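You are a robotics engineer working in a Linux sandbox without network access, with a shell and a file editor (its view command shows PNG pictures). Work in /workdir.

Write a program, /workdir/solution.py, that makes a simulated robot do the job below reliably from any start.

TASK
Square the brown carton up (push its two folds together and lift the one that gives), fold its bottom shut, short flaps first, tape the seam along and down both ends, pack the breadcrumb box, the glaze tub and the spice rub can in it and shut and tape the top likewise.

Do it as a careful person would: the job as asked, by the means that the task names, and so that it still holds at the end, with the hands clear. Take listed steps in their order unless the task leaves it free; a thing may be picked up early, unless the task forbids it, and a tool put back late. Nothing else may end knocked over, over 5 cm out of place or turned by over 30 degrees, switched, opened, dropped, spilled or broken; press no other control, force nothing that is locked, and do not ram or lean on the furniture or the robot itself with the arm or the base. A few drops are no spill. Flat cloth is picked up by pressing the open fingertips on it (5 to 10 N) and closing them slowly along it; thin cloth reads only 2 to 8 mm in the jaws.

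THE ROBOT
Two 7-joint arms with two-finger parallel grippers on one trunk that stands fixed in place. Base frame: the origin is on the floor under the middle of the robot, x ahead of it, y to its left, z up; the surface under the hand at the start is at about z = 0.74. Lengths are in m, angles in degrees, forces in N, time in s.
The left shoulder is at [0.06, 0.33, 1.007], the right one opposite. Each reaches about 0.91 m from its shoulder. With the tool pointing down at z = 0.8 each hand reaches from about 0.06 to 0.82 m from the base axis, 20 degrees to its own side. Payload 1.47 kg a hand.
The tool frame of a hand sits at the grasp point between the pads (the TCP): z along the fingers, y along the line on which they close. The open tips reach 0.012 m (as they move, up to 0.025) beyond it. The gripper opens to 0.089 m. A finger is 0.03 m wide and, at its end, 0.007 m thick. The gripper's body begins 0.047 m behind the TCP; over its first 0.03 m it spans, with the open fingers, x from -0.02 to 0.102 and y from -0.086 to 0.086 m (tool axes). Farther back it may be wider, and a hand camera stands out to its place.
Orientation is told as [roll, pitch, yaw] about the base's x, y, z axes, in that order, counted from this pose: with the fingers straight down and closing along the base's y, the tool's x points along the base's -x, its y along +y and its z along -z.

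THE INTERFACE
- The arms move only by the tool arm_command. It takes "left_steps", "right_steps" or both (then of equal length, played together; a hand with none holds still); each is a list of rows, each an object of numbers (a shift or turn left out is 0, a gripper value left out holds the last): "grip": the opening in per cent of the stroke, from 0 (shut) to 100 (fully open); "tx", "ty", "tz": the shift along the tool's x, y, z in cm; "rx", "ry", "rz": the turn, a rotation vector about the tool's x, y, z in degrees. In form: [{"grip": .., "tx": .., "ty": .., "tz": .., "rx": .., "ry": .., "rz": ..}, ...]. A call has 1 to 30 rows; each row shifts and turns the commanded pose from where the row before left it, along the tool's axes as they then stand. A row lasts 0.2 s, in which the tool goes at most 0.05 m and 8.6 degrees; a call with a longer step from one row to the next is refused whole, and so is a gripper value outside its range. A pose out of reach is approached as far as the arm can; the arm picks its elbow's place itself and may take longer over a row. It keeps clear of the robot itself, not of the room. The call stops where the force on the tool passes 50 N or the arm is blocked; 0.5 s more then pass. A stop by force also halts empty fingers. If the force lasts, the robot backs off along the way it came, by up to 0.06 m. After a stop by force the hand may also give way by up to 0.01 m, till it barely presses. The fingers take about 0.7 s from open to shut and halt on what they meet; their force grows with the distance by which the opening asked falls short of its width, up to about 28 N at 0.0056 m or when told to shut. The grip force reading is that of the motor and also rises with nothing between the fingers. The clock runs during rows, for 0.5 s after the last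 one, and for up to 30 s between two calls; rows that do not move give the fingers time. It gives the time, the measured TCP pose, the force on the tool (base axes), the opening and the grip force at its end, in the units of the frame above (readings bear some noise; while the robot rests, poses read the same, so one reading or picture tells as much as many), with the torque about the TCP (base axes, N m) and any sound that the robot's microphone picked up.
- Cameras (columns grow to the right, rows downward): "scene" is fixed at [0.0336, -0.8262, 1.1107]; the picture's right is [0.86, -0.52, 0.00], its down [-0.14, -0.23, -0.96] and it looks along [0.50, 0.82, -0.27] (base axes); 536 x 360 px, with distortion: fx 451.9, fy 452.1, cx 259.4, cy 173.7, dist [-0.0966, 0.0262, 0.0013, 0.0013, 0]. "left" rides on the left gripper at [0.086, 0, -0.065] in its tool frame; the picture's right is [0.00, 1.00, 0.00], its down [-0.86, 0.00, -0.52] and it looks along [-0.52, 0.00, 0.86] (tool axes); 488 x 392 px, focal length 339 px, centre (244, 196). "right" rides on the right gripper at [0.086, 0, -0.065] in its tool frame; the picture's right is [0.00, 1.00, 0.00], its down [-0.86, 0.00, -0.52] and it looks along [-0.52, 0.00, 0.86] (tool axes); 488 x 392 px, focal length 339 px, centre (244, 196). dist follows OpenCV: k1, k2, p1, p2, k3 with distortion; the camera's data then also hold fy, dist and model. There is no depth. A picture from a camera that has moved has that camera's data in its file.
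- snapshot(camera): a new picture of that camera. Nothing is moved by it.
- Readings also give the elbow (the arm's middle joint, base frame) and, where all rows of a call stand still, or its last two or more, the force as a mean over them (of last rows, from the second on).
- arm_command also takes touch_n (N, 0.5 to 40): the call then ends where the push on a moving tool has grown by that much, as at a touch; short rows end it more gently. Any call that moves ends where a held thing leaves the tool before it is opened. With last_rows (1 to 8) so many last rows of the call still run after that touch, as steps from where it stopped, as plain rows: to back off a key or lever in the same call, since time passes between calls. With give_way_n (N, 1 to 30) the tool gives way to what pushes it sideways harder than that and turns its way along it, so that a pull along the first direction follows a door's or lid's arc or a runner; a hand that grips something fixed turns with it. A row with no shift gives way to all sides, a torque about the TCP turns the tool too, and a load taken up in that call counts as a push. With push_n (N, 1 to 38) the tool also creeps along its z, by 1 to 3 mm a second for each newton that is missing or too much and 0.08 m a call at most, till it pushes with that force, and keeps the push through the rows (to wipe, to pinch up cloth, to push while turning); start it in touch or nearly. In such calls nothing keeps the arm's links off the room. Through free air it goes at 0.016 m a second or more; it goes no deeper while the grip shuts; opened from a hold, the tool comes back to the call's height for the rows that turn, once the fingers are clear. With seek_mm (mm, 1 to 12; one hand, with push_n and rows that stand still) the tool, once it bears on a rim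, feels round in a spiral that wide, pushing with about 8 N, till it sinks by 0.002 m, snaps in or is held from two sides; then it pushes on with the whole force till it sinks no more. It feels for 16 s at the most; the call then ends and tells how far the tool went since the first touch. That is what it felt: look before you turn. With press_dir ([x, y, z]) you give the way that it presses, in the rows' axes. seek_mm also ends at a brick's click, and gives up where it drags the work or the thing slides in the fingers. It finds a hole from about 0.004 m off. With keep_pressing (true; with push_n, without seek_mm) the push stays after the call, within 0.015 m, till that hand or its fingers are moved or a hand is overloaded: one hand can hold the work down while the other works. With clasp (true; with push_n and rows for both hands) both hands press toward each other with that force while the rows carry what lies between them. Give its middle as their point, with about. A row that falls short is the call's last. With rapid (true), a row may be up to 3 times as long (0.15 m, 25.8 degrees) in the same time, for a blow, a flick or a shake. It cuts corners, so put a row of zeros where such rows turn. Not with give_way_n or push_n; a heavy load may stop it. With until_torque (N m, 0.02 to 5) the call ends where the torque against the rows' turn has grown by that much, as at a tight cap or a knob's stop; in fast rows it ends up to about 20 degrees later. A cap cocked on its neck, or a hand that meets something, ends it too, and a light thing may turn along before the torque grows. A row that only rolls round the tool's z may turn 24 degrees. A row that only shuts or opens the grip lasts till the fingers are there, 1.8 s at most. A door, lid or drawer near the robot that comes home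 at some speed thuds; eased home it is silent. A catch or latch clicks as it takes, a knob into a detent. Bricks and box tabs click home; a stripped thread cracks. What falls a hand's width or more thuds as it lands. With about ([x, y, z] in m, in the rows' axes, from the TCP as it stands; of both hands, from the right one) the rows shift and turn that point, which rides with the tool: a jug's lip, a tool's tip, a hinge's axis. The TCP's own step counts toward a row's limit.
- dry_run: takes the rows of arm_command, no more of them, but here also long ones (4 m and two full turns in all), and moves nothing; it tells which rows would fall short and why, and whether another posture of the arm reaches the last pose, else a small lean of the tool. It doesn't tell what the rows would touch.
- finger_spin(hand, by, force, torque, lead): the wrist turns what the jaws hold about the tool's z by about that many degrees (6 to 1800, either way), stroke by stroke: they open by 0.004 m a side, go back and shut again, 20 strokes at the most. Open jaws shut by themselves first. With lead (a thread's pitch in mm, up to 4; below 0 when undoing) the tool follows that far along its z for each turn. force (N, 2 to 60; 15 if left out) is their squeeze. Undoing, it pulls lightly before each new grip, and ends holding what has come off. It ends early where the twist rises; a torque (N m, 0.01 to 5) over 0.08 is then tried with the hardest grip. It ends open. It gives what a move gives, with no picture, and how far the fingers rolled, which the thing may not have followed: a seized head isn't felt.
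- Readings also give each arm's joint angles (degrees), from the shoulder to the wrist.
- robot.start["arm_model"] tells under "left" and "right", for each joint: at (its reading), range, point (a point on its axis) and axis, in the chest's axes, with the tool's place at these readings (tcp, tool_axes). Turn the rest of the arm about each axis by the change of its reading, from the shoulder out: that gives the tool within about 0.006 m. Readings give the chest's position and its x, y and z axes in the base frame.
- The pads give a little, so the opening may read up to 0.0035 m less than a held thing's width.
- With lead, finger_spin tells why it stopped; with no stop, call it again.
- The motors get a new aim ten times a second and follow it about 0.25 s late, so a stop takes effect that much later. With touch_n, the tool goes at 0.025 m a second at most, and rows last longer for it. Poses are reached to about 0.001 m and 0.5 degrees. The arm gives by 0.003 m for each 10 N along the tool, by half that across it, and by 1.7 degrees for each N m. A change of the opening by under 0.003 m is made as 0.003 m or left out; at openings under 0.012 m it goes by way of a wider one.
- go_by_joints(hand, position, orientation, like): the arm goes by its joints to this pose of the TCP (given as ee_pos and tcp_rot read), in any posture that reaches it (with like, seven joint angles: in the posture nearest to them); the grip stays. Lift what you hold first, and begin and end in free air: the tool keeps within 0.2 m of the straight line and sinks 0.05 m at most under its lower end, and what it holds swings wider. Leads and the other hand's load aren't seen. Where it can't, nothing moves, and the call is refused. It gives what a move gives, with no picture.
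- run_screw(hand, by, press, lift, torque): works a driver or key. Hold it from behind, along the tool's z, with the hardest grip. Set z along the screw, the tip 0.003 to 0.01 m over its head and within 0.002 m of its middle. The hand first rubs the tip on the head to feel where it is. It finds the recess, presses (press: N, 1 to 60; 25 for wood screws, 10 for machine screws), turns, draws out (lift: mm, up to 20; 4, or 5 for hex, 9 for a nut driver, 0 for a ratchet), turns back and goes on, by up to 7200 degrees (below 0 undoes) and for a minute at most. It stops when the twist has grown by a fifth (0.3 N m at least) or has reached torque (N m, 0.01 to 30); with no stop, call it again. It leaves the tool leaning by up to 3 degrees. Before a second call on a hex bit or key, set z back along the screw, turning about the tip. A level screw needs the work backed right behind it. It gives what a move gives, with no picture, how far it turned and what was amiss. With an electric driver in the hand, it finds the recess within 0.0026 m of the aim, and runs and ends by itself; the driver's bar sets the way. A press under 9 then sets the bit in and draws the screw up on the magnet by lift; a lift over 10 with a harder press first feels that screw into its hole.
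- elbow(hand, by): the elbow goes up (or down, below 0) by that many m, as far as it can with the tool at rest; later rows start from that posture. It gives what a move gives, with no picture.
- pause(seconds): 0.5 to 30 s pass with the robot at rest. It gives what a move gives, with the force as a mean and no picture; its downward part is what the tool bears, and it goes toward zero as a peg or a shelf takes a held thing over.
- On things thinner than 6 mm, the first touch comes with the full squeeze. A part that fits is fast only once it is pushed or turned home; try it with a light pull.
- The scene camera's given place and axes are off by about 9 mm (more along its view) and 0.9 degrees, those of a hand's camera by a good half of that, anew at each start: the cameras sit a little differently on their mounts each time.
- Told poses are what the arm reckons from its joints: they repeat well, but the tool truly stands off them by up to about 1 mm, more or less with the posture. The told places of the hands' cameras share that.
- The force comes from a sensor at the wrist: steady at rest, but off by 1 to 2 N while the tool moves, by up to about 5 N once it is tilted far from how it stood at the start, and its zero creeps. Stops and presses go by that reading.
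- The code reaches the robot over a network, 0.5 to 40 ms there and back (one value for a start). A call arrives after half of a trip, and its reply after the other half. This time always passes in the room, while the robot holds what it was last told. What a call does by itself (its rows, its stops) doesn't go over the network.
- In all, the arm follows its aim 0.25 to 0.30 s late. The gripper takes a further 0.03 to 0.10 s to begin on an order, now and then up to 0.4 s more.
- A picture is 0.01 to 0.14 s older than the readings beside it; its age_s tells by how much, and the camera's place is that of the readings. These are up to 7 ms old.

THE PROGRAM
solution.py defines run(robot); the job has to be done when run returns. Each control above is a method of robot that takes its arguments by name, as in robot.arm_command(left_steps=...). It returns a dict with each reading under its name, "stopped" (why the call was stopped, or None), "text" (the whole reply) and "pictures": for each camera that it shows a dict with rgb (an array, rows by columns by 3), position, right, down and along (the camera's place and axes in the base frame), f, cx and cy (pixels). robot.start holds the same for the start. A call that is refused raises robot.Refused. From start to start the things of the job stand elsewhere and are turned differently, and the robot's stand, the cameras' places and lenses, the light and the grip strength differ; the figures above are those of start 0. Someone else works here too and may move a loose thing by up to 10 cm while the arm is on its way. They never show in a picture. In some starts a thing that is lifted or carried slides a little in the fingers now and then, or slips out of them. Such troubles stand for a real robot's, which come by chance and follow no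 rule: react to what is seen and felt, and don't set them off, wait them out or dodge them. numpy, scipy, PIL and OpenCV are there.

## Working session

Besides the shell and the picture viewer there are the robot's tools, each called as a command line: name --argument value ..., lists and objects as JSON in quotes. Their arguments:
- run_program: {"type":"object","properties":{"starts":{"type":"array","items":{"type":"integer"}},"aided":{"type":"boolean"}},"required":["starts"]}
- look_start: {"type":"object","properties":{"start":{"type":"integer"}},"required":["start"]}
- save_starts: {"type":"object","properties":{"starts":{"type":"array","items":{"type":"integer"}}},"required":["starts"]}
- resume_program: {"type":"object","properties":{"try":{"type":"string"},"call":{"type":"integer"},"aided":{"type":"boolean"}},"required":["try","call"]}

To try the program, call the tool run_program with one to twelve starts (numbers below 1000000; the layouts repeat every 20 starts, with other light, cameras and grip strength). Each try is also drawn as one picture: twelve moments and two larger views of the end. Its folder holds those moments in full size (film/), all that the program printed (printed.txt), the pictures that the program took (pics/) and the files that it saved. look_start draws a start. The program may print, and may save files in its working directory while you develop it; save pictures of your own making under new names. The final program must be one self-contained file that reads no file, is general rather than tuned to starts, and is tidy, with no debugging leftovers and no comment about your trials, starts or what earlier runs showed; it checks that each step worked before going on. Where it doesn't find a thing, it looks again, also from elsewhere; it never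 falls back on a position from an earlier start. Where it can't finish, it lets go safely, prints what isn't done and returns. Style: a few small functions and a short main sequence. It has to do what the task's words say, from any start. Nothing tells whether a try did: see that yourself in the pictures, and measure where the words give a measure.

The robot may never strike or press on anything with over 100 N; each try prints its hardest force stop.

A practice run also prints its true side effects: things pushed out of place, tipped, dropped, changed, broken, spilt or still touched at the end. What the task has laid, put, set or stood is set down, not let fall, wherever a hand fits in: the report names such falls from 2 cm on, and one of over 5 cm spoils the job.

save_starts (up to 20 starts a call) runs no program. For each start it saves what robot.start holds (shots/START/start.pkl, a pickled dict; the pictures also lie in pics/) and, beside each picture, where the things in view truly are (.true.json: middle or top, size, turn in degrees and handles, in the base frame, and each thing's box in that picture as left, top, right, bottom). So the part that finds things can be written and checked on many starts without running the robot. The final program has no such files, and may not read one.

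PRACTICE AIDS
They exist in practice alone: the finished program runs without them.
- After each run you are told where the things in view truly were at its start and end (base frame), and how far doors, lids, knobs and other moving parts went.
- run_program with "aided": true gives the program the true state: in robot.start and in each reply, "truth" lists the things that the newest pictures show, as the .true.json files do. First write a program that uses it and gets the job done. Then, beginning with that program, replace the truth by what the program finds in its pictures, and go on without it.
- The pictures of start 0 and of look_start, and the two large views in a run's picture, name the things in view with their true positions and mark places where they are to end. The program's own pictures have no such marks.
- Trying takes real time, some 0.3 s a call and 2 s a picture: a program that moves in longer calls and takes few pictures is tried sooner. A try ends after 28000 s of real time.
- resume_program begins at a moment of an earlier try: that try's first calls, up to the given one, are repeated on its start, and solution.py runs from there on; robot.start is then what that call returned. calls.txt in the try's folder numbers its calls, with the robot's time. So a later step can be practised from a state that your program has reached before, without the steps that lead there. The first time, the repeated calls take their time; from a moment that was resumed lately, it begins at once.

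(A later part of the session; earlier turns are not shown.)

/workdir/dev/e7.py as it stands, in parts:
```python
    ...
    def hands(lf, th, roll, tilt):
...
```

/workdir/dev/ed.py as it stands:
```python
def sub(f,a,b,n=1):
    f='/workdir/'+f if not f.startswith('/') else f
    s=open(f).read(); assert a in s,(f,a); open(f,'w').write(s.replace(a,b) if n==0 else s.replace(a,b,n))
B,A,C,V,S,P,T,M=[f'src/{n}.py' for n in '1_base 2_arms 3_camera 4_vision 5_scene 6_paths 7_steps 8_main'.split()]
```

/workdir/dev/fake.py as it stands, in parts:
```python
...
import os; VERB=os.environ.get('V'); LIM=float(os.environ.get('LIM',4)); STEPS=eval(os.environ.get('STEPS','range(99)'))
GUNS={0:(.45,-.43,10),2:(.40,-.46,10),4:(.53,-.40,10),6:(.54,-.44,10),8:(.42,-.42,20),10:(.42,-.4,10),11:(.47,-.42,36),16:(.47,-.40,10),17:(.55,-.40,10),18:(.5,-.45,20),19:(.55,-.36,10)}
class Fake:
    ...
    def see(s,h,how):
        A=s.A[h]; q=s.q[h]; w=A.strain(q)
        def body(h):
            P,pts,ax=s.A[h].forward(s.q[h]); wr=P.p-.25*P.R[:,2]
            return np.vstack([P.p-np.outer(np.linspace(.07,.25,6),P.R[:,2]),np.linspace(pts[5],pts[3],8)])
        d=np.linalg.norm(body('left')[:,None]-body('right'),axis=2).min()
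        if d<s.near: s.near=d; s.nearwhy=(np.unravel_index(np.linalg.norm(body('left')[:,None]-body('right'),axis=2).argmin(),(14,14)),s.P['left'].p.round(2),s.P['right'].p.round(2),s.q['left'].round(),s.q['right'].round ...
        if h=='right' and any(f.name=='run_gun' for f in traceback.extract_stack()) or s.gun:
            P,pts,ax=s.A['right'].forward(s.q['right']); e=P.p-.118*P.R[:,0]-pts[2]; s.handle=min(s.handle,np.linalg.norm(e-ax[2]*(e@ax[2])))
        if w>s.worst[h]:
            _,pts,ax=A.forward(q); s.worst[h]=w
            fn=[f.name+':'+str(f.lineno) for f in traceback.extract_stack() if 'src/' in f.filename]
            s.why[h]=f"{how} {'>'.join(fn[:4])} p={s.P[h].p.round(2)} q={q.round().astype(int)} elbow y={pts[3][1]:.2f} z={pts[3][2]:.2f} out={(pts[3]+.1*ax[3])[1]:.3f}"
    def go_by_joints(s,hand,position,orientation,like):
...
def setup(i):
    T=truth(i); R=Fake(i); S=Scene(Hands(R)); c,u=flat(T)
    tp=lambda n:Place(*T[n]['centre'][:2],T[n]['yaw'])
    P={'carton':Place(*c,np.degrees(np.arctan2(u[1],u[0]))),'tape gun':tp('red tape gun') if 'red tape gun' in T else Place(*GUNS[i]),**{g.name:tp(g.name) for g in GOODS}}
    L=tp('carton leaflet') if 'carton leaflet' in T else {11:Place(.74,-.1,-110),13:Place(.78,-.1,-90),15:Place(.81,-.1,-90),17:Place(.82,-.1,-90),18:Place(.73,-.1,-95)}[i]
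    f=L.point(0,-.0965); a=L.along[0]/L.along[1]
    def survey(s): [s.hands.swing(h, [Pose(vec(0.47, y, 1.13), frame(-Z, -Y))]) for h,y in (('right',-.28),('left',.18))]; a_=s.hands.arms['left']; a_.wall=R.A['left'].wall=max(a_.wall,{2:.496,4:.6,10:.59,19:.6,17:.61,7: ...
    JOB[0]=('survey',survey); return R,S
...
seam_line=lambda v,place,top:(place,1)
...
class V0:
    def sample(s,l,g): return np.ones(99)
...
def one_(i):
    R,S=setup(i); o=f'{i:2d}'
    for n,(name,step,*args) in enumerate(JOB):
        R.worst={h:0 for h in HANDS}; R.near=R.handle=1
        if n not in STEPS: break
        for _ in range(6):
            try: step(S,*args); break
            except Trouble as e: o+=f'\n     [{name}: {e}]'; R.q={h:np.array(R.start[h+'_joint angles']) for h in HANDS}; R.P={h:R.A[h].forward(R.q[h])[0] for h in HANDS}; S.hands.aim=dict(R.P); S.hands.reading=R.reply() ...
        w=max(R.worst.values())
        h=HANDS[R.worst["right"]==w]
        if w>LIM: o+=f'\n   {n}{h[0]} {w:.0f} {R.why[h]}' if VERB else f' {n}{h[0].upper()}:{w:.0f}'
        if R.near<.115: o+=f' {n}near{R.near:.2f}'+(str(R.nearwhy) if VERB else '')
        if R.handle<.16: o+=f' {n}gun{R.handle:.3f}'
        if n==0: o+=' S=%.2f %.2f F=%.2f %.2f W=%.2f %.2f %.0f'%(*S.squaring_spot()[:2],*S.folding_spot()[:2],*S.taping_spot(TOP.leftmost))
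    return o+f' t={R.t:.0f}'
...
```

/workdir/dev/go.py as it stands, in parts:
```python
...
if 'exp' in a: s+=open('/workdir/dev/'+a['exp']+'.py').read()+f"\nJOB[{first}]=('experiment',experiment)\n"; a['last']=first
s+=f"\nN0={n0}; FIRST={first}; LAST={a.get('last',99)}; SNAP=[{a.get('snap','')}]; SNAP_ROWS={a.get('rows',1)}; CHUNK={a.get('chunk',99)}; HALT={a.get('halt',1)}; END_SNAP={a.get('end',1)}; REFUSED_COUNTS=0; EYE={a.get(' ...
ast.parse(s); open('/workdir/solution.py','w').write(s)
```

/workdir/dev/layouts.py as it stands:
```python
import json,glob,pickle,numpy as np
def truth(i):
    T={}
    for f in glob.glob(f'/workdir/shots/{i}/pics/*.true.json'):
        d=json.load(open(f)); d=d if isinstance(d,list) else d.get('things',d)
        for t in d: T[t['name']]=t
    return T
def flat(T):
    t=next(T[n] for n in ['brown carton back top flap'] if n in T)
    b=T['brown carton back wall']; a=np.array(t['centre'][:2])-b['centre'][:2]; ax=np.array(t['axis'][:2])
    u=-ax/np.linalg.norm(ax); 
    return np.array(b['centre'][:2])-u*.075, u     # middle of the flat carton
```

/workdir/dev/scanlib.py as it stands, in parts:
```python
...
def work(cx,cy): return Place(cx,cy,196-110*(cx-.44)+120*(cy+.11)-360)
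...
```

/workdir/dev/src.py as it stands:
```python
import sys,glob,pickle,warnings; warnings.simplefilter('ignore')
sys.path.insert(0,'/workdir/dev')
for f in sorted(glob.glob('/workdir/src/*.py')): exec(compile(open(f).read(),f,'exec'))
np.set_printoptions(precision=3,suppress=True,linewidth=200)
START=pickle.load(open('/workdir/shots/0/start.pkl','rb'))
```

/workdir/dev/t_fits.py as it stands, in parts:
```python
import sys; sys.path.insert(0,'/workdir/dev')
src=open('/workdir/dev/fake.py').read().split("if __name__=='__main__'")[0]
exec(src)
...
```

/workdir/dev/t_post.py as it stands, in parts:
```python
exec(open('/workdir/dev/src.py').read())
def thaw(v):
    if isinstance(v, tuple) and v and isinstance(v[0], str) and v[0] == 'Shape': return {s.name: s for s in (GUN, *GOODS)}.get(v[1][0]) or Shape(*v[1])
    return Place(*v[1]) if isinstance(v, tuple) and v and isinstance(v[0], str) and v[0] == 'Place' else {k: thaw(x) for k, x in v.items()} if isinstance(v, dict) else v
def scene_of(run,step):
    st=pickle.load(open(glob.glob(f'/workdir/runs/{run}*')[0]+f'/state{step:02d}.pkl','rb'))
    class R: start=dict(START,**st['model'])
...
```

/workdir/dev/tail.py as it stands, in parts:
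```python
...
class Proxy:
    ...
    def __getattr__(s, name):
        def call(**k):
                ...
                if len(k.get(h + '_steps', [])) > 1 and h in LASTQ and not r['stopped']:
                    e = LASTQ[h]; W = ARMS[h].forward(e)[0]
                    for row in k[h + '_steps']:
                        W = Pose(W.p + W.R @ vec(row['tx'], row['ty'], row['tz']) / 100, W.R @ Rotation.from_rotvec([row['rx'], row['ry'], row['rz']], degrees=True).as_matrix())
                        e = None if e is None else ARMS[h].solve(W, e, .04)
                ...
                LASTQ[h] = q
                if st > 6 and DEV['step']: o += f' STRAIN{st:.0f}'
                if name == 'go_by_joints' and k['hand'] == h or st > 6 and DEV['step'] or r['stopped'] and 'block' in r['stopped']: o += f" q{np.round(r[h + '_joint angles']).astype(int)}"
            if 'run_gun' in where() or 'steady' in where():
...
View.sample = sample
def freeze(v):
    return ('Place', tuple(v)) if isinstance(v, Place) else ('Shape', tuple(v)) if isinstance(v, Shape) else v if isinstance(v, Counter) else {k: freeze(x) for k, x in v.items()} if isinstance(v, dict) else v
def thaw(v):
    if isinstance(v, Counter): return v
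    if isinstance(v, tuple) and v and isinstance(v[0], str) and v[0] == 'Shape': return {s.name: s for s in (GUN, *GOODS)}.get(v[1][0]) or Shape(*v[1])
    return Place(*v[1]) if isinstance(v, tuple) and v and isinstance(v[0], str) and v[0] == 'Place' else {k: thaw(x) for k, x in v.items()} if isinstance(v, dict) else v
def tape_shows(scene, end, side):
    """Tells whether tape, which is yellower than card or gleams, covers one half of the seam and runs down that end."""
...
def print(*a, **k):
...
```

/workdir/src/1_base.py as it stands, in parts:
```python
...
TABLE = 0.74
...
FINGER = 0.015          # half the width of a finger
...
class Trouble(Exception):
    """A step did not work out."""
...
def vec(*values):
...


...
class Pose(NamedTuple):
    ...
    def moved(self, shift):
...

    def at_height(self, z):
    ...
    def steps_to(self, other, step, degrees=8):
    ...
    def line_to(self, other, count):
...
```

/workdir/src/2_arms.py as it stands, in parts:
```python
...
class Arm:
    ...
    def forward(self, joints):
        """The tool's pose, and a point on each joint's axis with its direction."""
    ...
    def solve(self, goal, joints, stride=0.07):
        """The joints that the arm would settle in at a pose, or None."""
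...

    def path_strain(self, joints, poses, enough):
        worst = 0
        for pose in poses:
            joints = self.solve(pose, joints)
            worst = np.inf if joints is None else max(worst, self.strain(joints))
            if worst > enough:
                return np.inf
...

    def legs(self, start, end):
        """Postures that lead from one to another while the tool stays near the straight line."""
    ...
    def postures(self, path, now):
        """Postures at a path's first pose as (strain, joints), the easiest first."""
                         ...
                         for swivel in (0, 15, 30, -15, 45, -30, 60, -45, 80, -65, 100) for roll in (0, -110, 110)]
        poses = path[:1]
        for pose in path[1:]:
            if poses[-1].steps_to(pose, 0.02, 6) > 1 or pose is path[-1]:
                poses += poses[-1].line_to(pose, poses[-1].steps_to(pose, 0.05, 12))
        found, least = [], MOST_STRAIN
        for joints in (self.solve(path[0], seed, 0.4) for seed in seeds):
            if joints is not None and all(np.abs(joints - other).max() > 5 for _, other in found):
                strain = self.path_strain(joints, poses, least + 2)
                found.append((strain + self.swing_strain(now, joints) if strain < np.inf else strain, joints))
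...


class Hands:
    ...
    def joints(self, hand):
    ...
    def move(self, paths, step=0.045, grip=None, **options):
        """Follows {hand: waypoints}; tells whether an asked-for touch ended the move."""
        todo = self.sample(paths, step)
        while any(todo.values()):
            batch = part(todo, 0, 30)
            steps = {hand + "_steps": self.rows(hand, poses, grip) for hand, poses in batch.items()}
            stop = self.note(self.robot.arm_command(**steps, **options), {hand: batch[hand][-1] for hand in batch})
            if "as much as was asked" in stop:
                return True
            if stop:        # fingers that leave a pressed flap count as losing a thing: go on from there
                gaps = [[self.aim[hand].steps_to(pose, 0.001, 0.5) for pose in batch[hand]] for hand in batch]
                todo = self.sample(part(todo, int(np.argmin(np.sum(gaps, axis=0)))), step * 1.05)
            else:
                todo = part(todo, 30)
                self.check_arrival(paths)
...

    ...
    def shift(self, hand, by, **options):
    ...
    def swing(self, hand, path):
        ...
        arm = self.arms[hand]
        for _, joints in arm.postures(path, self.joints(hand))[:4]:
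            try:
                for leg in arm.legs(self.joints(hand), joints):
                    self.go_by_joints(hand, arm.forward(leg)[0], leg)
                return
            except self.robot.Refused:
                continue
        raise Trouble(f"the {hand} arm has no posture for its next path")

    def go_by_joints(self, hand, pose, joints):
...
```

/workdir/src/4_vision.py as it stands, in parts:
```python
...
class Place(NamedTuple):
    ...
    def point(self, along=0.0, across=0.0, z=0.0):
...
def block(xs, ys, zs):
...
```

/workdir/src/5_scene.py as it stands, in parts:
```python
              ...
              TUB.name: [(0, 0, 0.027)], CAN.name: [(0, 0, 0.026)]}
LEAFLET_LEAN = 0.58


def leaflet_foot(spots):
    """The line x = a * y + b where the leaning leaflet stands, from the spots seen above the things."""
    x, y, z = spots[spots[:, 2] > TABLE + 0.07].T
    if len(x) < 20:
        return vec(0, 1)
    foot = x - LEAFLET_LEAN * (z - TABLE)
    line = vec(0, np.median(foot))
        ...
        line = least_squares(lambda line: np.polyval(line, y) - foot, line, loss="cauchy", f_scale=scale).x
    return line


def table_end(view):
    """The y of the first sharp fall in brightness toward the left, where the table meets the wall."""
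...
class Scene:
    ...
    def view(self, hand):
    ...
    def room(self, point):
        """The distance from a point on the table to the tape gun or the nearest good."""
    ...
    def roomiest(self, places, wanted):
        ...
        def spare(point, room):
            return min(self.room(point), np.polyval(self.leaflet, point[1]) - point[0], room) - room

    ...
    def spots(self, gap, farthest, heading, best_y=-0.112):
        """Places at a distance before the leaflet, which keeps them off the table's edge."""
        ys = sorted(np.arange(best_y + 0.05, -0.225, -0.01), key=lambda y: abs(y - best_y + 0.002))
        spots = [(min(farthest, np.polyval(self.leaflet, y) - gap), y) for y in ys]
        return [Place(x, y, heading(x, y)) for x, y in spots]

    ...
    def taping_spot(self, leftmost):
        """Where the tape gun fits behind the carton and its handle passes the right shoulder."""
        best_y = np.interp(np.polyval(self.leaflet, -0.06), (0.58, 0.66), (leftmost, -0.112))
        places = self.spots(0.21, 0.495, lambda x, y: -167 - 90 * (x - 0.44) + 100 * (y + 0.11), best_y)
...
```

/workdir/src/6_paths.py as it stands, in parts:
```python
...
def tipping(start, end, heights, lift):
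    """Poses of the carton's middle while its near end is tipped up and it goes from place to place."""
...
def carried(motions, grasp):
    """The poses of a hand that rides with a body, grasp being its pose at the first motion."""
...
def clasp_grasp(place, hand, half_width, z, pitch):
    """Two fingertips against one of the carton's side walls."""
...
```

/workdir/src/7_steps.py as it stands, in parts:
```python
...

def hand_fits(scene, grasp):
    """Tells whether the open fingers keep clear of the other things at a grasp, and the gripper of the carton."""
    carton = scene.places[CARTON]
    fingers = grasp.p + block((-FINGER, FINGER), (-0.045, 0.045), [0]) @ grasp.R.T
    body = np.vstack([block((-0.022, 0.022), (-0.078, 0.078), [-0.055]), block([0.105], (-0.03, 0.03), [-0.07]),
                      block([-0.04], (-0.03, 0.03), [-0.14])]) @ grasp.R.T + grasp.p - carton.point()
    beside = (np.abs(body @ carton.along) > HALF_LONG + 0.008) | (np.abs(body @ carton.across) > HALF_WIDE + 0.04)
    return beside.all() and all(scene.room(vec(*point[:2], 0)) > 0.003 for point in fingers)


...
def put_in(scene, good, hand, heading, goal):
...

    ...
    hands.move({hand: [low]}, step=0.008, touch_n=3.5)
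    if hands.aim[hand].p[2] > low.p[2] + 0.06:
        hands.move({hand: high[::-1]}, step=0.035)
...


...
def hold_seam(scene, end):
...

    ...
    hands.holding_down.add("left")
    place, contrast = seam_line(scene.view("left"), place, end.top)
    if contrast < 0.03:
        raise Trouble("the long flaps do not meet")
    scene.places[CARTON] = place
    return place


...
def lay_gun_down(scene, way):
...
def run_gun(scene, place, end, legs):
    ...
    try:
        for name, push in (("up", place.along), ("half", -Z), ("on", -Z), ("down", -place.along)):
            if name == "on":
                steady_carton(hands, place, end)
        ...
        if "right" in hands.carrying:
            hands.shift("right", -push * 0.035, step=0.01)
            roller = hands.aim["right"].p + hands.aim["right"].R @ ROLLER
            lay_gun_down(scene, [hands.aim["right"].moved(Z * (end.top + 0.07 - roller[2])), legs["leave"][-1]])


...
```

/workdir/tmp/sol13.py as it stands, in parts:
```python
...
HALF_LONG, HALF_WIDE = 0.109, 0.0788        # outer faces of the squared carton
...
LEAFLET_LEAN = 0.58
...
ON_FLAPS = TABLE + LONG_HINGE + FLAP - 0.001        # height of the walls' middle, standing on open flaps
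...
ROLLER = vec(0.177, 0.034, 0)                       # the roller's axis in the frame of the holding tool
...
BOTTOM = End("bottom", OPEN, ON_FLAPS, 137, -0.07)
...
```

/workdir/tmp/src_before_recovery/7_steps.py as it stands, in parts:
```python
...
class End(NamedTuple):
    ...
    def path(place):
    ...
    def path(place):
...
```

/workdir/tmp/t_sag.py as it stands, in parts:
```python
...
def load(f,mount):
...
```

View /workdir/tmp/a.png

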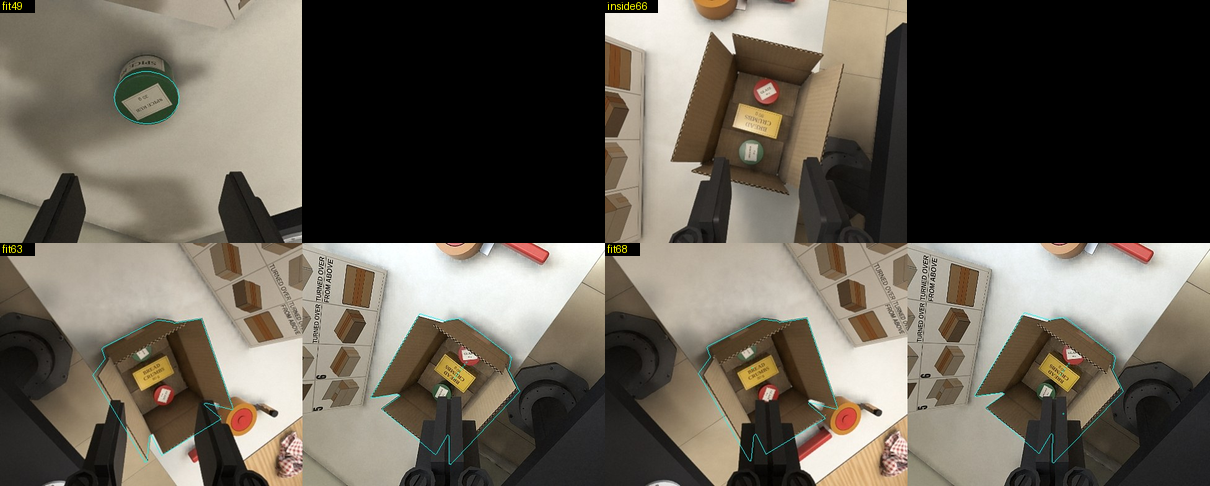

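```bash
cd /workdir && python3 - <<'EOF'
import pickle,glob
for d in sorted(glob.glob('/workdir/runs/06[12]_*')):
  last=None; o=d[-11:]
  for f in sorted(glob.glob(f'{d}/fit*.pkl')):
    T=pickle.load(open(f,'rb'))[-2].get('carton leaflet')
    if T and (T['centre'][:2],T['yaw'])!=last: last=(T['centre'][:2],T['yaw']); o+=f' {f[-6:-4]}:{last}'
  print(o)
EOF
python3 - <<'EOF'
exec(open('dev/ed.py').read())
sub(A,'''                for leg in arm.legs(self.joints(hand), joints):
                    self.go_by_joints(hand, arm.forward(leg)[0], leg)
                return
            except self.robot.Refused:
                continue
''','''                for leg in arm.legs(self.joints(hand), joints):
                    self.go_by_joints(hand, arm.forward(leg)[0], leg)
            except self.robot.Refused:
                continue
            if arm.path_strain(self.joints(hand), path, strain + 3) < np.inf:       # it may end in another posture
                return
''')
sub(A,"for _, joints in arm.postures(path, self.joints(hand))[:4]:","for strain, joints in arm.postures(path, self.joints(hand))[:6]:")
sub(A,'''    def path_strain(self, joints, poses, enough):
        worst = 0
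        for pose in poses:
''','''    def path_strain(self, joints, path, enough):
        """The most strain on a path from a posture at its start; endless once it is more than enough."""
        poses, worst = path[:1], 0
        for pose in path[1:]:
            if poses[-1].steps_to(pose, 0.02, 6) > 1 or pose is path[-1]:
                poses += poses[-1].line_to(pose, poses[-1].steps_to(pose, 0.05, 12))
        for pose in poses:
''')
sub(A,'''        poses = path[:1]
        for pose in path[1:]:
            if poses[-1].steps_to(pose, 0.02, 6) > 1 or pose is path[-1]:
                poses += poses[-1].line_to(pose, poses[-1].steps_to(pose, 0.05, 12))
        found, least''','''        found, least''')
sub(A,"strain = self.path_strain(joints, poses, least + 2)","strain = self.path_strain(joints, path, least + 2)")
sub(A,'''        todo = self.sample(paths, step)
        while''','''        todo = self.sample(paths, step)
        pushes = {hand: [self.aim[hand]] for hand in self.holding_down - set(paths)}
        while''')
sub(A,'''            if "as much as was asked" in stop:
                return True
''','''            if stop:
                self.move(pushes)       # a stop also ends the push of a hand that stands still
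            if "as much as was asked" in stop:
                return True
''')
sub(T,'''    place, contrast = seam_line(scene.view("left"), place, end.top)
    if contrast < 0.03:
        raise Trouble("the long flaps do not meet")
    scene.places[CARTON] = place
    return place
''','''    seam, contrast = seam_line(scene.view("left"), place, end.top)
    if contrast > 0.1:      # else tape hides it, and then the flaps were flat and did not shift the carton
        scene.places[CARTON] = seam
    return scene.places[CARTON]
''')
sub(T,'''        for name, push in (("up", place.along), ("half", -Z), ("on", -Z), ("down", -place.along)):
''','''        for name, push, way_out in (("up", place.along, legs["come"][1::-1]), ("half", -Z, legs["come"][1::-1]),
                                    ("on", -Z, legs["leave"][1:]), ("down", -place.along, legs["leave"])):
''')
sub(T,'''            hands.shift("right", -push * 0.035, step=0.01)
            roller = hands.aim["right"].p + hands.aim["right"].R @ ROLLER
            lay_gun_down(scene, [hands.aim["right"].moved(Z * (end.top + 0.07 - roller[2])), legs["leave"][-1]])
''','''            hands.move({"right": way_out[:1]}, step=0.012)
            lay_gun_down(scene, way_out[1:])
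''')
sub(T,"low.p[2] + 0.06:","low.p[2] + 0.052:")
sub('dev/tail.py',"""if name == 'go_by_joints' and k['hand'] == h or""","""if name == 'go_by_joints' and k['hand'] == h and np.abs(q - k['like']).max() > 8: o += f" OTHER{np.round(k['like']).astype(int)}"
                if name == 'go_by_joints' and k['hand'] == h or""")
sub('dev/fake.py',"""        if w>s.worst[h]:""","""        P,pts,ax=A.forward(q); L=s.leaf
        balls=[(P.p,.02),(P.p-.06*P.R[:,2],.05),(P.p+P.R@vec(.086,.025,-.075),.025),(P.p+P.R@vec(.086,-.025,-.075),.025),(P.p-.14*P.R[:,2],.05),(pts[6],.055),(pts[5],.055),(pts[5]+.05*ax[5],.05),(pts[5]-.05*ax[5],.05),(pts[5]*.7+pts[3]*.3,.05)]
        for n,(c,r) in enumerate(balls):
            u=(c-L.point())@L.along; v=(c-L.point())@L.across+.0965-.02; z=c[2]-TABLE; t=np.clip((v*.5+z*.866),0,.305)
            d=np.linalg.norm([max(0,abs(u)-.21),v-t*.5,z-t*.866])-r
            if d<s.lf[0]: s.lf=(d,h[0]+str(n))
        if w>s.worst[h]:""")
sub('dev/fake.py',"    f=L.point(0,-.0965);","    R.leaf=L; R.lf=(1,''); f=L.point(0,-.0965);")
sub('dev/fake.py',"R.near=R.handle=1\n","R.near=R.handle=1; R.lf=(1,'')\n")
sub('dev/fake.py',"        if R.handle<.16:","        if R.lf[0]<.025: o+=f' {n}LEAF{R.lf[1]}:{R.lf[0]*1000:.0f}'\n        if R.handle<.14:")
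sub('dev/fake.py',"if R.near<.115:","if R.near<.115 and n!=10:")
EOF
grep LEAFLET runs/062_start{21,31}/log.txt; time python3 dev/fake.py
```

```text
061_start29 11:([0.782, -0.107], -106.0)
061_start32 11:([0.834, -0.148], -90.0)
061_start34 14:([0.744, -0.082], -102.0)
061_start36 12:([0.728, -0.11], -85.0)
062_start20 02:([0.703, -0.194], -90.0)
062_start21 03:([0.724, -0.025], -75.0) 47:([0.729, -0.02], -77.0)
062_start22 03:([0.693, -0.057], -84.0)
062_start23 12:([0.799, -0.118], -82.0)
062_start24 24:([0.795, -0.094], -91.0)
062_start25 02:([0.734, -0.148], -90.0)
062_start31 03:([0.738, -0.011], -86.0) 50:([0.743, -0.01], -87.0) 52:([0.751, -0.008], -89.0) 54:([0.753, -0.008], -89.0) 56:([0.763, -0.008], -92.0) 61:([0.764, -0.008], -92.0) 64:([0.765, -0.008], -92.0)
062_start33 13:([0.812, -0.056], -78.0)
062_start35 08:([0.824, -0.035], -106.0)
062_start37 12:([0.799, -0.048], -91.0)
062_start38 02:([0.734, -0.148], -90.0)
062_start39 15:([0.781, 0.045], -84.0)
runs/062_start21/log.txt:WALL 0.542 LEAFLET [-0.269  0.62 ]
runs/062_start31/log.txt:WALL 0.5880000000000001 LEAFLET [-0.061  0.637]
 0 S=0.39 -0.11 F=0.37 -0.11 W=0.40 -0.05 -157 6R:4 8L:11 18R:4 t=667
 1 S=0.44 -0.17 F=0.41 -0.13 W=0.44 -0.11 -167 18R:4 t=667
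 2 S=0.38 -0.11 F=0.36 -0.12 W=0.39 -0.06 -157 1L:5 6R:4 8L:14 16L:5 18R:4 t=658
 3 S=0.48 -0.11 F=0.46 -0.13 W=0.49 -0.11 -172 t=634
 4 S=0.48 -0.11 F=0.46 -0.11 W=0.49 -0.11 -172 t=641
 5 S=0.42 -0.16 F=0.40 -0.14 W=0.43 -0.10 -164 18R:4 t=643
 6 S=0.44 -0.11 F=0.42 -0.12 W=0.45 -0.11 -168 2L:6 11L:7 13L:5 18R:4 t=652
 7 S=0.37 -0.11 F=0.35 -0.11 W=0.38 -0.03 -153 2R:5 6R:5 6gun0.135 8L:7 18L:5 t=656
 8 S=0.40 -0.11 F=0.38 -0.11 W=0.41 -0.07 -160 1L:7 18R:4 t=653
 9 S=0.45 -0.13 F=0.43 -0.14 W=0.47 -0.11 -170 t=639
10 S=0.37 -0.11 F=0.35 -0.11 W=0.38 -0.03 -153 2R:5 6R:5 6gun0.136 8L:7 11R:4 18L:5 t=667
11 S=0.41 -0.11 F=0.39 -0.11 W=0.43 -0.10 -165 1R:5 8L:4 18R:5 t=657
12 S=0.52 -0.15 F=0.47 -0.12 W=0.49 -0.11 -172 t=636
13 S=0.46 -0.19 F=0.44 -0.16 W=0.47 -0.12 -171 t=661
14 S=0.42 -0.11 F=0.40 -0.11 W=0.43 -0.10 -165 13L:5 18R:5 t=657
15 S=0.49 -0.11 F=0.47 -0.13 W=0.49 -0.11 -172 t=658
16 S=0.41 -0.11 F=0.39 -0.13 W=0.42 -0.07 -161 18R:4 t=644
17 S=0.50 -0.11 F=0.47 -0.11 W=0.49 -0.11 -172 t=637
18 S=0.41 -0.12 F=0.39 -0.11 W=0.42 -0.09 -163 18R:4 t=647
19 S=0.48 -0.11 F=0.46 -0.11 W=0.49 -0.11 -172 t=644
real	6m21.254s
user	12m21.718s
sys	0m0.637s
```

```bash
cd /workdir && grep -n "lf\b\|leaf" dev/fake.py | cut -c1-200; python3 - <<'EOF'
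import sys; sys.path.insert(0,'dev')
from layouts import truth
for i in range(20): T=truth(i).get('carton leaflet'); print(i,T and (T['centre'],T['yaw']),end='; ')
EOF
```

```text
40:        P,pts,ax=A.forward(q); L=s.leaf
45:            if d<s.lf[0]: s.lf=(d,h[0]+str(n))
56:    L=tp('carton leaflet') if 'carton leaflet' in T else {11:Place(.74,-.1,-110),13:Place(.78,-.1,-90),15:Place(.81,-.1,-90),17:Place(.82,-.1,-90),18:Place(.73,-.1,-95)}[i]
57:    R.leaf=L; R.lf=(1,''); f=L.point(0,-.0965); a=L.along[0]/L.along[1]
58:    def survey(s): [s.hands.swing(h, [Pose(vec(0.47, y, 1.13), frame(-Z, -Y))]) for h,y in (('right',-.28),('left',.18))]; a_=s.hands.arms['left']; a_.wall=R.A['left'].wall=max(a_.wall,{2:.496,4:.6
105:        R.worst={h:0 for h in HANDS}; R.near=R.handle=1; R.lf=(1,'')
114:        if R.lf[0]<.025: o+=f' {n}LEAF{R.lf[1]}:{R.lf[0]*1000:.0f}'
0 ([0.703, -0.194, 0.873], -90.0); 1 ([0.724, -0.025, 0.873], -75.0); 2 ([0.693, -0.057, 0.873], -84.0); 3 ([0.799, -0.118, 0.873], -82.0); 4 ([0.795, -0.094, 0.873], -91.0); 5 ([0.734, -0.148, 0.873], -90.0); 6 ([0.756, -0.155, 0.873], -89.0); 7 ([0.684, -0.098, 0.873], -90.0); 8 ([0.718, -0.013, 0.873], -91.0); 9 ([0.782, -0.107, 0.873], -106.0); 10 ([0.684, -0.048, 0.873], -90.0); 11 None; 12 ([0.834, -0.148, 0.873], -90.0); 13 None; 14 ([0.744, -0.082, 0.873], -102.0); 15 None; 16 ([0.728, -0.11, 0.873], -85.0); 17 None; 18 None; 19 ([0.781, 0.045, 0.873], -84.0); 
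```

```bash
cd /workdir && python3 - <<'EOF'
exec(open('dev/ed.py').read())
sub('dev/fake.py',"{11:Place(.74,-.1,-110),13:Place(.78,-.1,-90),15:Place(.81,-.1,-90),17:Place(.82,-.1,-90),18:Place(.73,-.1,-95)}","{11:Place(.738,-.011,-86),13:Place(.812,-.056,-78),15:Place(.824,-.035,-106),17:Place(.799,-.048,-91),18:Place(.734,-.148,-90)}")
sub('dev/fake.py',"17:(.55,-.40,10)","17:(.623,-.383,5)")
sub('dev/fake.py',"if R.lf[0]<.025:","if R.lf[0]<float(os.environ.get('LF',.025)):")
sub('dev/fake.py',"s.lf=(d,h[0]+str(n))","s.lf=(d,h[0]+str(n)+(f'{c.round(2)}' if VERB else ''))")
EOF
V=1 LF=.07 LIM=20 python3 dev/fake.py 1 11; grep "^27[5-8] " runs/062_start21/log.txt | cut -c1-260; grep "^2[67][0-9] .*go_by" runs/062_start21/log.txt | cut -c1-200 | tail -3
```

```text
 1 S=0.44 -0.17 F=0.41 -0.13 W=0.44 -0.11 -167 8LEAFl5[0.57 0.1  0.89]:52 18LEAFr3[ 0.65 -0.1   0.89]:63 t=667 b(0.47,0.09)L10>0/0s g(0.63,0.36)L90>90/5s s(0.36,0.25)L-45>-90/0s
11 S=0.43 -0.11 F=0.41 -0.11 W=0.44 -0.09 -165 1LEAFl3[0.62 0.03 0.84]:59 12LEAFl3[0.62 0.15 0.85]:54 13LEAFl3[0.73 0.21 0.88]:-11 18LEAFr3[ 0.65 -0.12  0.89]:61 t=658 b(0.32,0.18)L-178>0/4s g(0.53,0.21)L-45>90/0s s(0.64,0.27)L-45>-90/0s
275 433.8 lay_over>tumble>pinch left=1 right=1 |L [0.42 -0.008 0.869] F[-3.2 1.1 -0.1] w48.4 |R [0.472 -0.212 0.868] F[-0.2 -1.3 -0.5] w48.8
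276 434.5 lay_over>tumble>pinch left=1 right=1 |L [0.42 -0.009 0.869] F[-3.6 3.4 0.7] w48.4 |R [0.472 -0.212 0.868] F[0.4 -3.4 -0.5] w48.8
277 438.5 lay_over>tumble left=17 right=17 clasp=True push_n=5 |L [0.483 -0.029 0.851] F[-3.4 4.4 3.1] w48.8 |R [0.481 -0.24  0.851] F[-0.8 -4.9 -0.7] w48.8 the left wrist leant on something, up to 10 N
278 439.8 lay_over>tumble left=4 right=4 |L [0.482 -0.006 0.851] F[-2.7 -0.8 0.9] w48.4 |R [0.481 -0.262 0.851] F[-0.4 0.3 -0.6] w48.8
262 418.2 lay_over>tumble>find>views_from>swing>go_by_joints hand=right |L [0.42 0.03 1.177] F[-0.6 0.  0.1] w48.4 |R [0.396 -0.241 1.177] F[-0.5 0.  0. ] w48.8 q[2 -39 13 122 -3 76 77]
265 421.4 lay_over>tumble>ready>swing>go_by_joints hand=left |L [0.42 0.03 1.08] F[-0.1 -0.6 0.2] w48.4 q[-10 -3 48 101  2 82 132] |R [0.42 -0.33  1.177] F[0.4 0.4 -0.1] w48.8
266 422.8 lay_over>tumble>ready>swing>go_by_joints hand=right |L [0.42 0.03 1.08] F[-0.6 0.4 0.2] w48.4 |R [0.478 -0.33  1.08 ] F[-0.1 0.3 0. ] w48.8 q[0 -12  0 111  0 81 57]
```

```bash
cd /workdir && cat > dev/t_wrist.py <<'EOF'
exec(open('/workdir/dev/t_post.py').read().split("if __name__")[0])
S=scene_of('062_start21',8); A=S.hands.arms['left']; place=S.places[CARTON]; spot=S.taping_spot(BOTTOM.leftmost); print(place,spot)
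goal = Place(spot.x + 0.04, np.clip(spot.y - 0.025, -0.15, -0.11), -90)
start=place._replace(heading=place.heading+90); M=tipping(start,goal,(ON_FLAPS,TABLE+HALF_LONG),.02)
path=carried(M,clasp_grasp(start,'left',HALF_WIDE,ON_FLAPS,24)); q=vec(-10,-3,48,101,2,82,132); last=A.forward(q)[0]
for P in [path[0].at_height(1)]+path:
    for W in last.line_to(P,last.steps_to(P,.02)): q=A.solve(W,q)
    last=P
P,pts,ax=A.forward(q); print(q.round(),P.p,P.R.T,'\n',pts[3:],'\n',ax[3:])
EOF
python3 dev/t_wrist.py; ls runs/062_start21/film; grep -n "^27[7-9]\|^28[0-3]" runs/062_start21/calls.txt
```

```text
Place(x=np.float64(0.4477150866328667), y=np.float64(-0.10875838009802909), heading=np.float64(-165.36277706657737)) Place(x=np.float64(0.4389118333263623), y=np.float64(-0.10922837777212258), heading=np.float64(-166.82490277658488))
[  3.  51.  19.  87.  50.  87. 118.] [ 0.481 -0.031  0.85 ] [[-0.657  0.695 -0.293]
 [ 0.407  0.    -0.914]
 [-0.635 -0.719 -0.283]] 
 [[0.316 0.297 1.155]
 [0.587 0.171 0.971]
 [0.587 0.171 0.971]
 [0.576 0.076 0.892]] 
 [[ 0.264  0.931 -0.253]
 [-0.625  0.365  0.69 ]
 [-0.394  0.616 -0.682]
 [ 0.635  0.719  0.283]]
00_0s.png
01_36s.png
02_71s.png
03_100s.png
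04_164s.png
05_239s.png
06_341s.png
07_482s.png
08_663s.png
09_781s.png
10_916s.png
11_1024s.png
277:277 438.5 s arm_command
278:278 439.8 s arm_command
279:279 443.2 s arm_command
280:280 445.1 s go_by_joints
281:281 445.1 s snapshot
282:282 446.4 s arm_command
283:283 447.9 s go_by_joints
```

```bash
cd /workdir && python3 - <<'EOF'
exec(open('dev/ed.py').read())
sub('dev/fake.py',"(pts[6],.055),(pts[5],.055)","(P.p-.21*P.R[:,2],.045),(P.p-.28*P.R[:,2],.045),(pts[5],.055)")
sub(S,'''def leaflet_foot(spots):
    """The line x = a * y + b where the leaning leaflet stands, from the spots seen above the things."""
    x, y, z = spots[spots[:, 2] > TABLE + 0.07].T
    if len(x) < 20:
        return vec(0, 1)
''','''class Leaflet(NamedTuple):
    """The leaning sheet of instructions behind the work."""
    line: np.ndarray    # x = a * y + b along its foot
    left_end: float

    def foot(self, y):
        return np.polyval(self.line, y)

    def gap(self, point):
        """How far a point lies before it or to its left."""
        x, y, z = point
        return max(self.foot(y) + LEAFLET_LEAN * (z - TABLE) - x, y - self.left_end)


def find_leaflet(spots):
    """Fits it to the spots that are seen above the things."""
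    x, y, z = spots[spots[:, 2] > TABLE + 0.07].T
    if len(x) < 20:
        return Leaflet(vec(0, 1), 0)
''')
sub(S,'''    return line


def table_end''','''    return Leaflet(line, y[np.abs(np.polyval(line, y) - foot) < 0.005].max() + 0.04)


def table_end''')
sub(S,"LEAFLET_LEAN = 0.58\n\n\n","LEAFLET_LEAN = 0.58\n\n\n")
sub(S,"leaflet_foot(spots)","find_leaflet(spots)")
sub(S,"min(self.room(point), np.polyval(self.leaflet, point[1]) - point[0], room)","min(self.room(point), self.leaflet.foot(point[1]) - point[0], room)")
sub(S,"np.polyval(self.leaflet, y) - gap","self.leaflet.foot(y) - gap")
sub(S,"np.polyval(self.leaflet, -0.06)","self.leaflet.foot(-0.06)")
sub(T,'''    """Tells whether the open fingers keep clear of the other things at a grasp, and the gripper of the carton."""
    carton = scene.places[CARTON]
    fingers = grasp.p + block((-FINGER, FINGER), (-0.045, 0.045), [0]) @ grasp.R.T
    body = np.vstack([block((-0.022, 0.022), (-0.078, 0.078), [-0.055]), block([0.105], (-0.03, 0.03), [-0.07]),
                      block([-0.04], (-0.03, 0.03), [-0.14])]) @ grasp.R.T + grasp.p - carton.point()
    beside = (np.abs(body @ carton.along) > HALF_LONG + 0.008) | (np.abs(body @ carton.across) > HALF_WIDE + 0.04)
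    return beside.all() and all(scene.room(vec(*point[:2], 0)) > 0.003 for point in fingers)
''','''    """Tells whether the open hand keeps clear of the other things at a grasp."""
    carton = scene.places[CARTON]
    fingers = grasp.p + block((-FINGER, FINGER), (-0.045, 0.045), [0]) @ grasp.R.T
    body = grasp.p + GRIPPER_BODY @ grasp.R.T
    along, across = np.abs((body - carton.point()) @ np.column_stack([carton.along, carton.across])).T
    return (np.all((along > HALF_LONG + 0.008) | (across > HALF_WIDE + 0.04))
            and all(scene.leaflet.gap(point) > 0.015 for point in body)
            and all(scene.room(vec(*point[:2], 0)) > 0.003 for point in fingers))
''')
sub(T,'''def hand_fits''','''GRIPPER_BODY = np.vstack([block((-0.022, 0.022), (-0.078, 0.078), [-0.055]), block([0.11], (-0.04, 0.04), [-0.07]),
                          block([-0.04], (-0.03, 0.03), [-0.14])])


def hand_fits''')
sub(T,'''    goal = Place(spot.x + 0.04, np.clip(spot.y - 0.025, -0.15, -0.11), -90)
''','''    farthest = min(scene.leaflet.foot(0.17), scene.leaflet.foot(-0.4)) - 0.125      # the wrists swing out behind it
    goal = Place(min(spot.x + 0.04, farthest), np.clip(spot.y - 0.025, -0.15, -0.11), -90)
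''')
sub('dev/fake.py',"s.leaflet=vec(a,f[0]-a*f[1])","s.leaflet=Leaflet(vec(a,f[0]-a*f[1]),L.y+.22)")
sub('dev/tail.py',"def freeze(v):\n    return ","def freeze(v):\n    return ('Leaflet', tuple(v)) if isinstance(v, Leaflet) else ")
sub('dev/tail.py',"    if isinstance(v, Counter): return v\n","    if isinstance(v, Counter): return v\n    if isinstance(v, tuple) and v and isinstance(v[0], str) and v[0] == 'Leaflet': return Leaflet(*v[1])\n    if isinstance(v, np.ndarray) and v.shape == (2,): return Leaflet(v, .2)\n")
sub('dev/t_post.py',"def thaw(v):\n","def thaw(v):\n    if isinstance(v, tuple) and v and isinstance(v[0], str) and v[0] == 'Leaflet': return Leaflet(*v[1])\n    if isinstance(v, np.ndarray) and v.shape == (2,): return Leaflet(v, .2)\n")
EOF
cat dev/t_survey.py | head -30; ls runs/*/survey.pkl | wc -l; ls runs/062_start21/pics | head -24
```

```text
import pickle
from PIL import Image
def eye_pose(eye, target, up):
    along = unit(target - eye); down = -unit(up - along * (up @ along))
    mount = np.column_stack([Y, unit(vec(-0.8566, 0, -0.516)), unit(vec(-0.516, 0, 0.8566))])
    return tool_at(eye, np.column_stack([np.cross(down, along), down, along]) @ mount.T, vec(0.086, 0, -0.065))
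SURVEY = {"left": [((0.45, 0.12, 1.25), (0.62, -0.05), -80), ((0.42, 0.16, 1.25), (0.46, 0.14), 0), ((0.45, 0.22, 1.2), (0.58, -0.08), 60)],
          "right": [((0.45, -0.26, 1.25), (0.62, -0.15), 80), ((0.42, -0.30, 1.25), (0.46, -0.28), 0), ((0.45, -0.36, 1.2), (0.58, -0.1), -60)]}
def run(robot):
    H = Hands(robot); out = [(h, robot.start['pictures'][h]) for h in HANDS]; T = {t['name']: t for t in robot.start['truth']}
    def snap(h):
        r = robot.snapshot(camera=h); out.append((h, r['pictures'][h])); T.update({t['name']: t for t in r['truth']})
        poses.append(H.pose(h))
    poses = [H.pose(h) for h in HANDS]
    H.withdraw()
    for h in HANDS:
        for eye, target, up in SURVEY[h]:
            P = eye_pose(vec(*eye), vec(*target, TABLE), toward(X, Y, up))
            H.swing(h, [P]); print(h, P.p.round(3), H.joints(h), H.reading['t']); snap(h)
        H.withdraw()
    pickle.dump((out, [tuple(p) for p in poses], T), open('survey.pkl', 'wb'))
    if abs(T['brown carton']['centre'][0] - .43) < .002 and abs(T['brown carton']['yaw'] + 90) < .5:
        out.clear(); poses.clear()
        H.swing('right', [Pose(vec(.45, -.25, 1.1), frame(-Z, Y))])
        H.swing('left', [eye_pose(vec(.45, .03, 1.25), vec(.45, -.25, 1.13), Z)])
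        for g in (0, 62, 100):
            H.grip('right', g); snap('left'); poses.append(H.pose('right')); print(H.width('right'))
        pickle.dump((out, [tuple(p) for p in poses]), open('profile.pkl', 'wb'))
6
000_left.json
000_left.png
000_right.json
000_right.png
000_scene.json
000_scene.png
004_left.json
004_left.png
008_left.json
008_left.png
010_left.json
010_left.png
013_left.json
013_left.png
017_right.json
017_right.png
020_right.json
020_right.png
023_right.json
023_right.png
030_left.json
030_left.png
031_right.json
031_right.png
```

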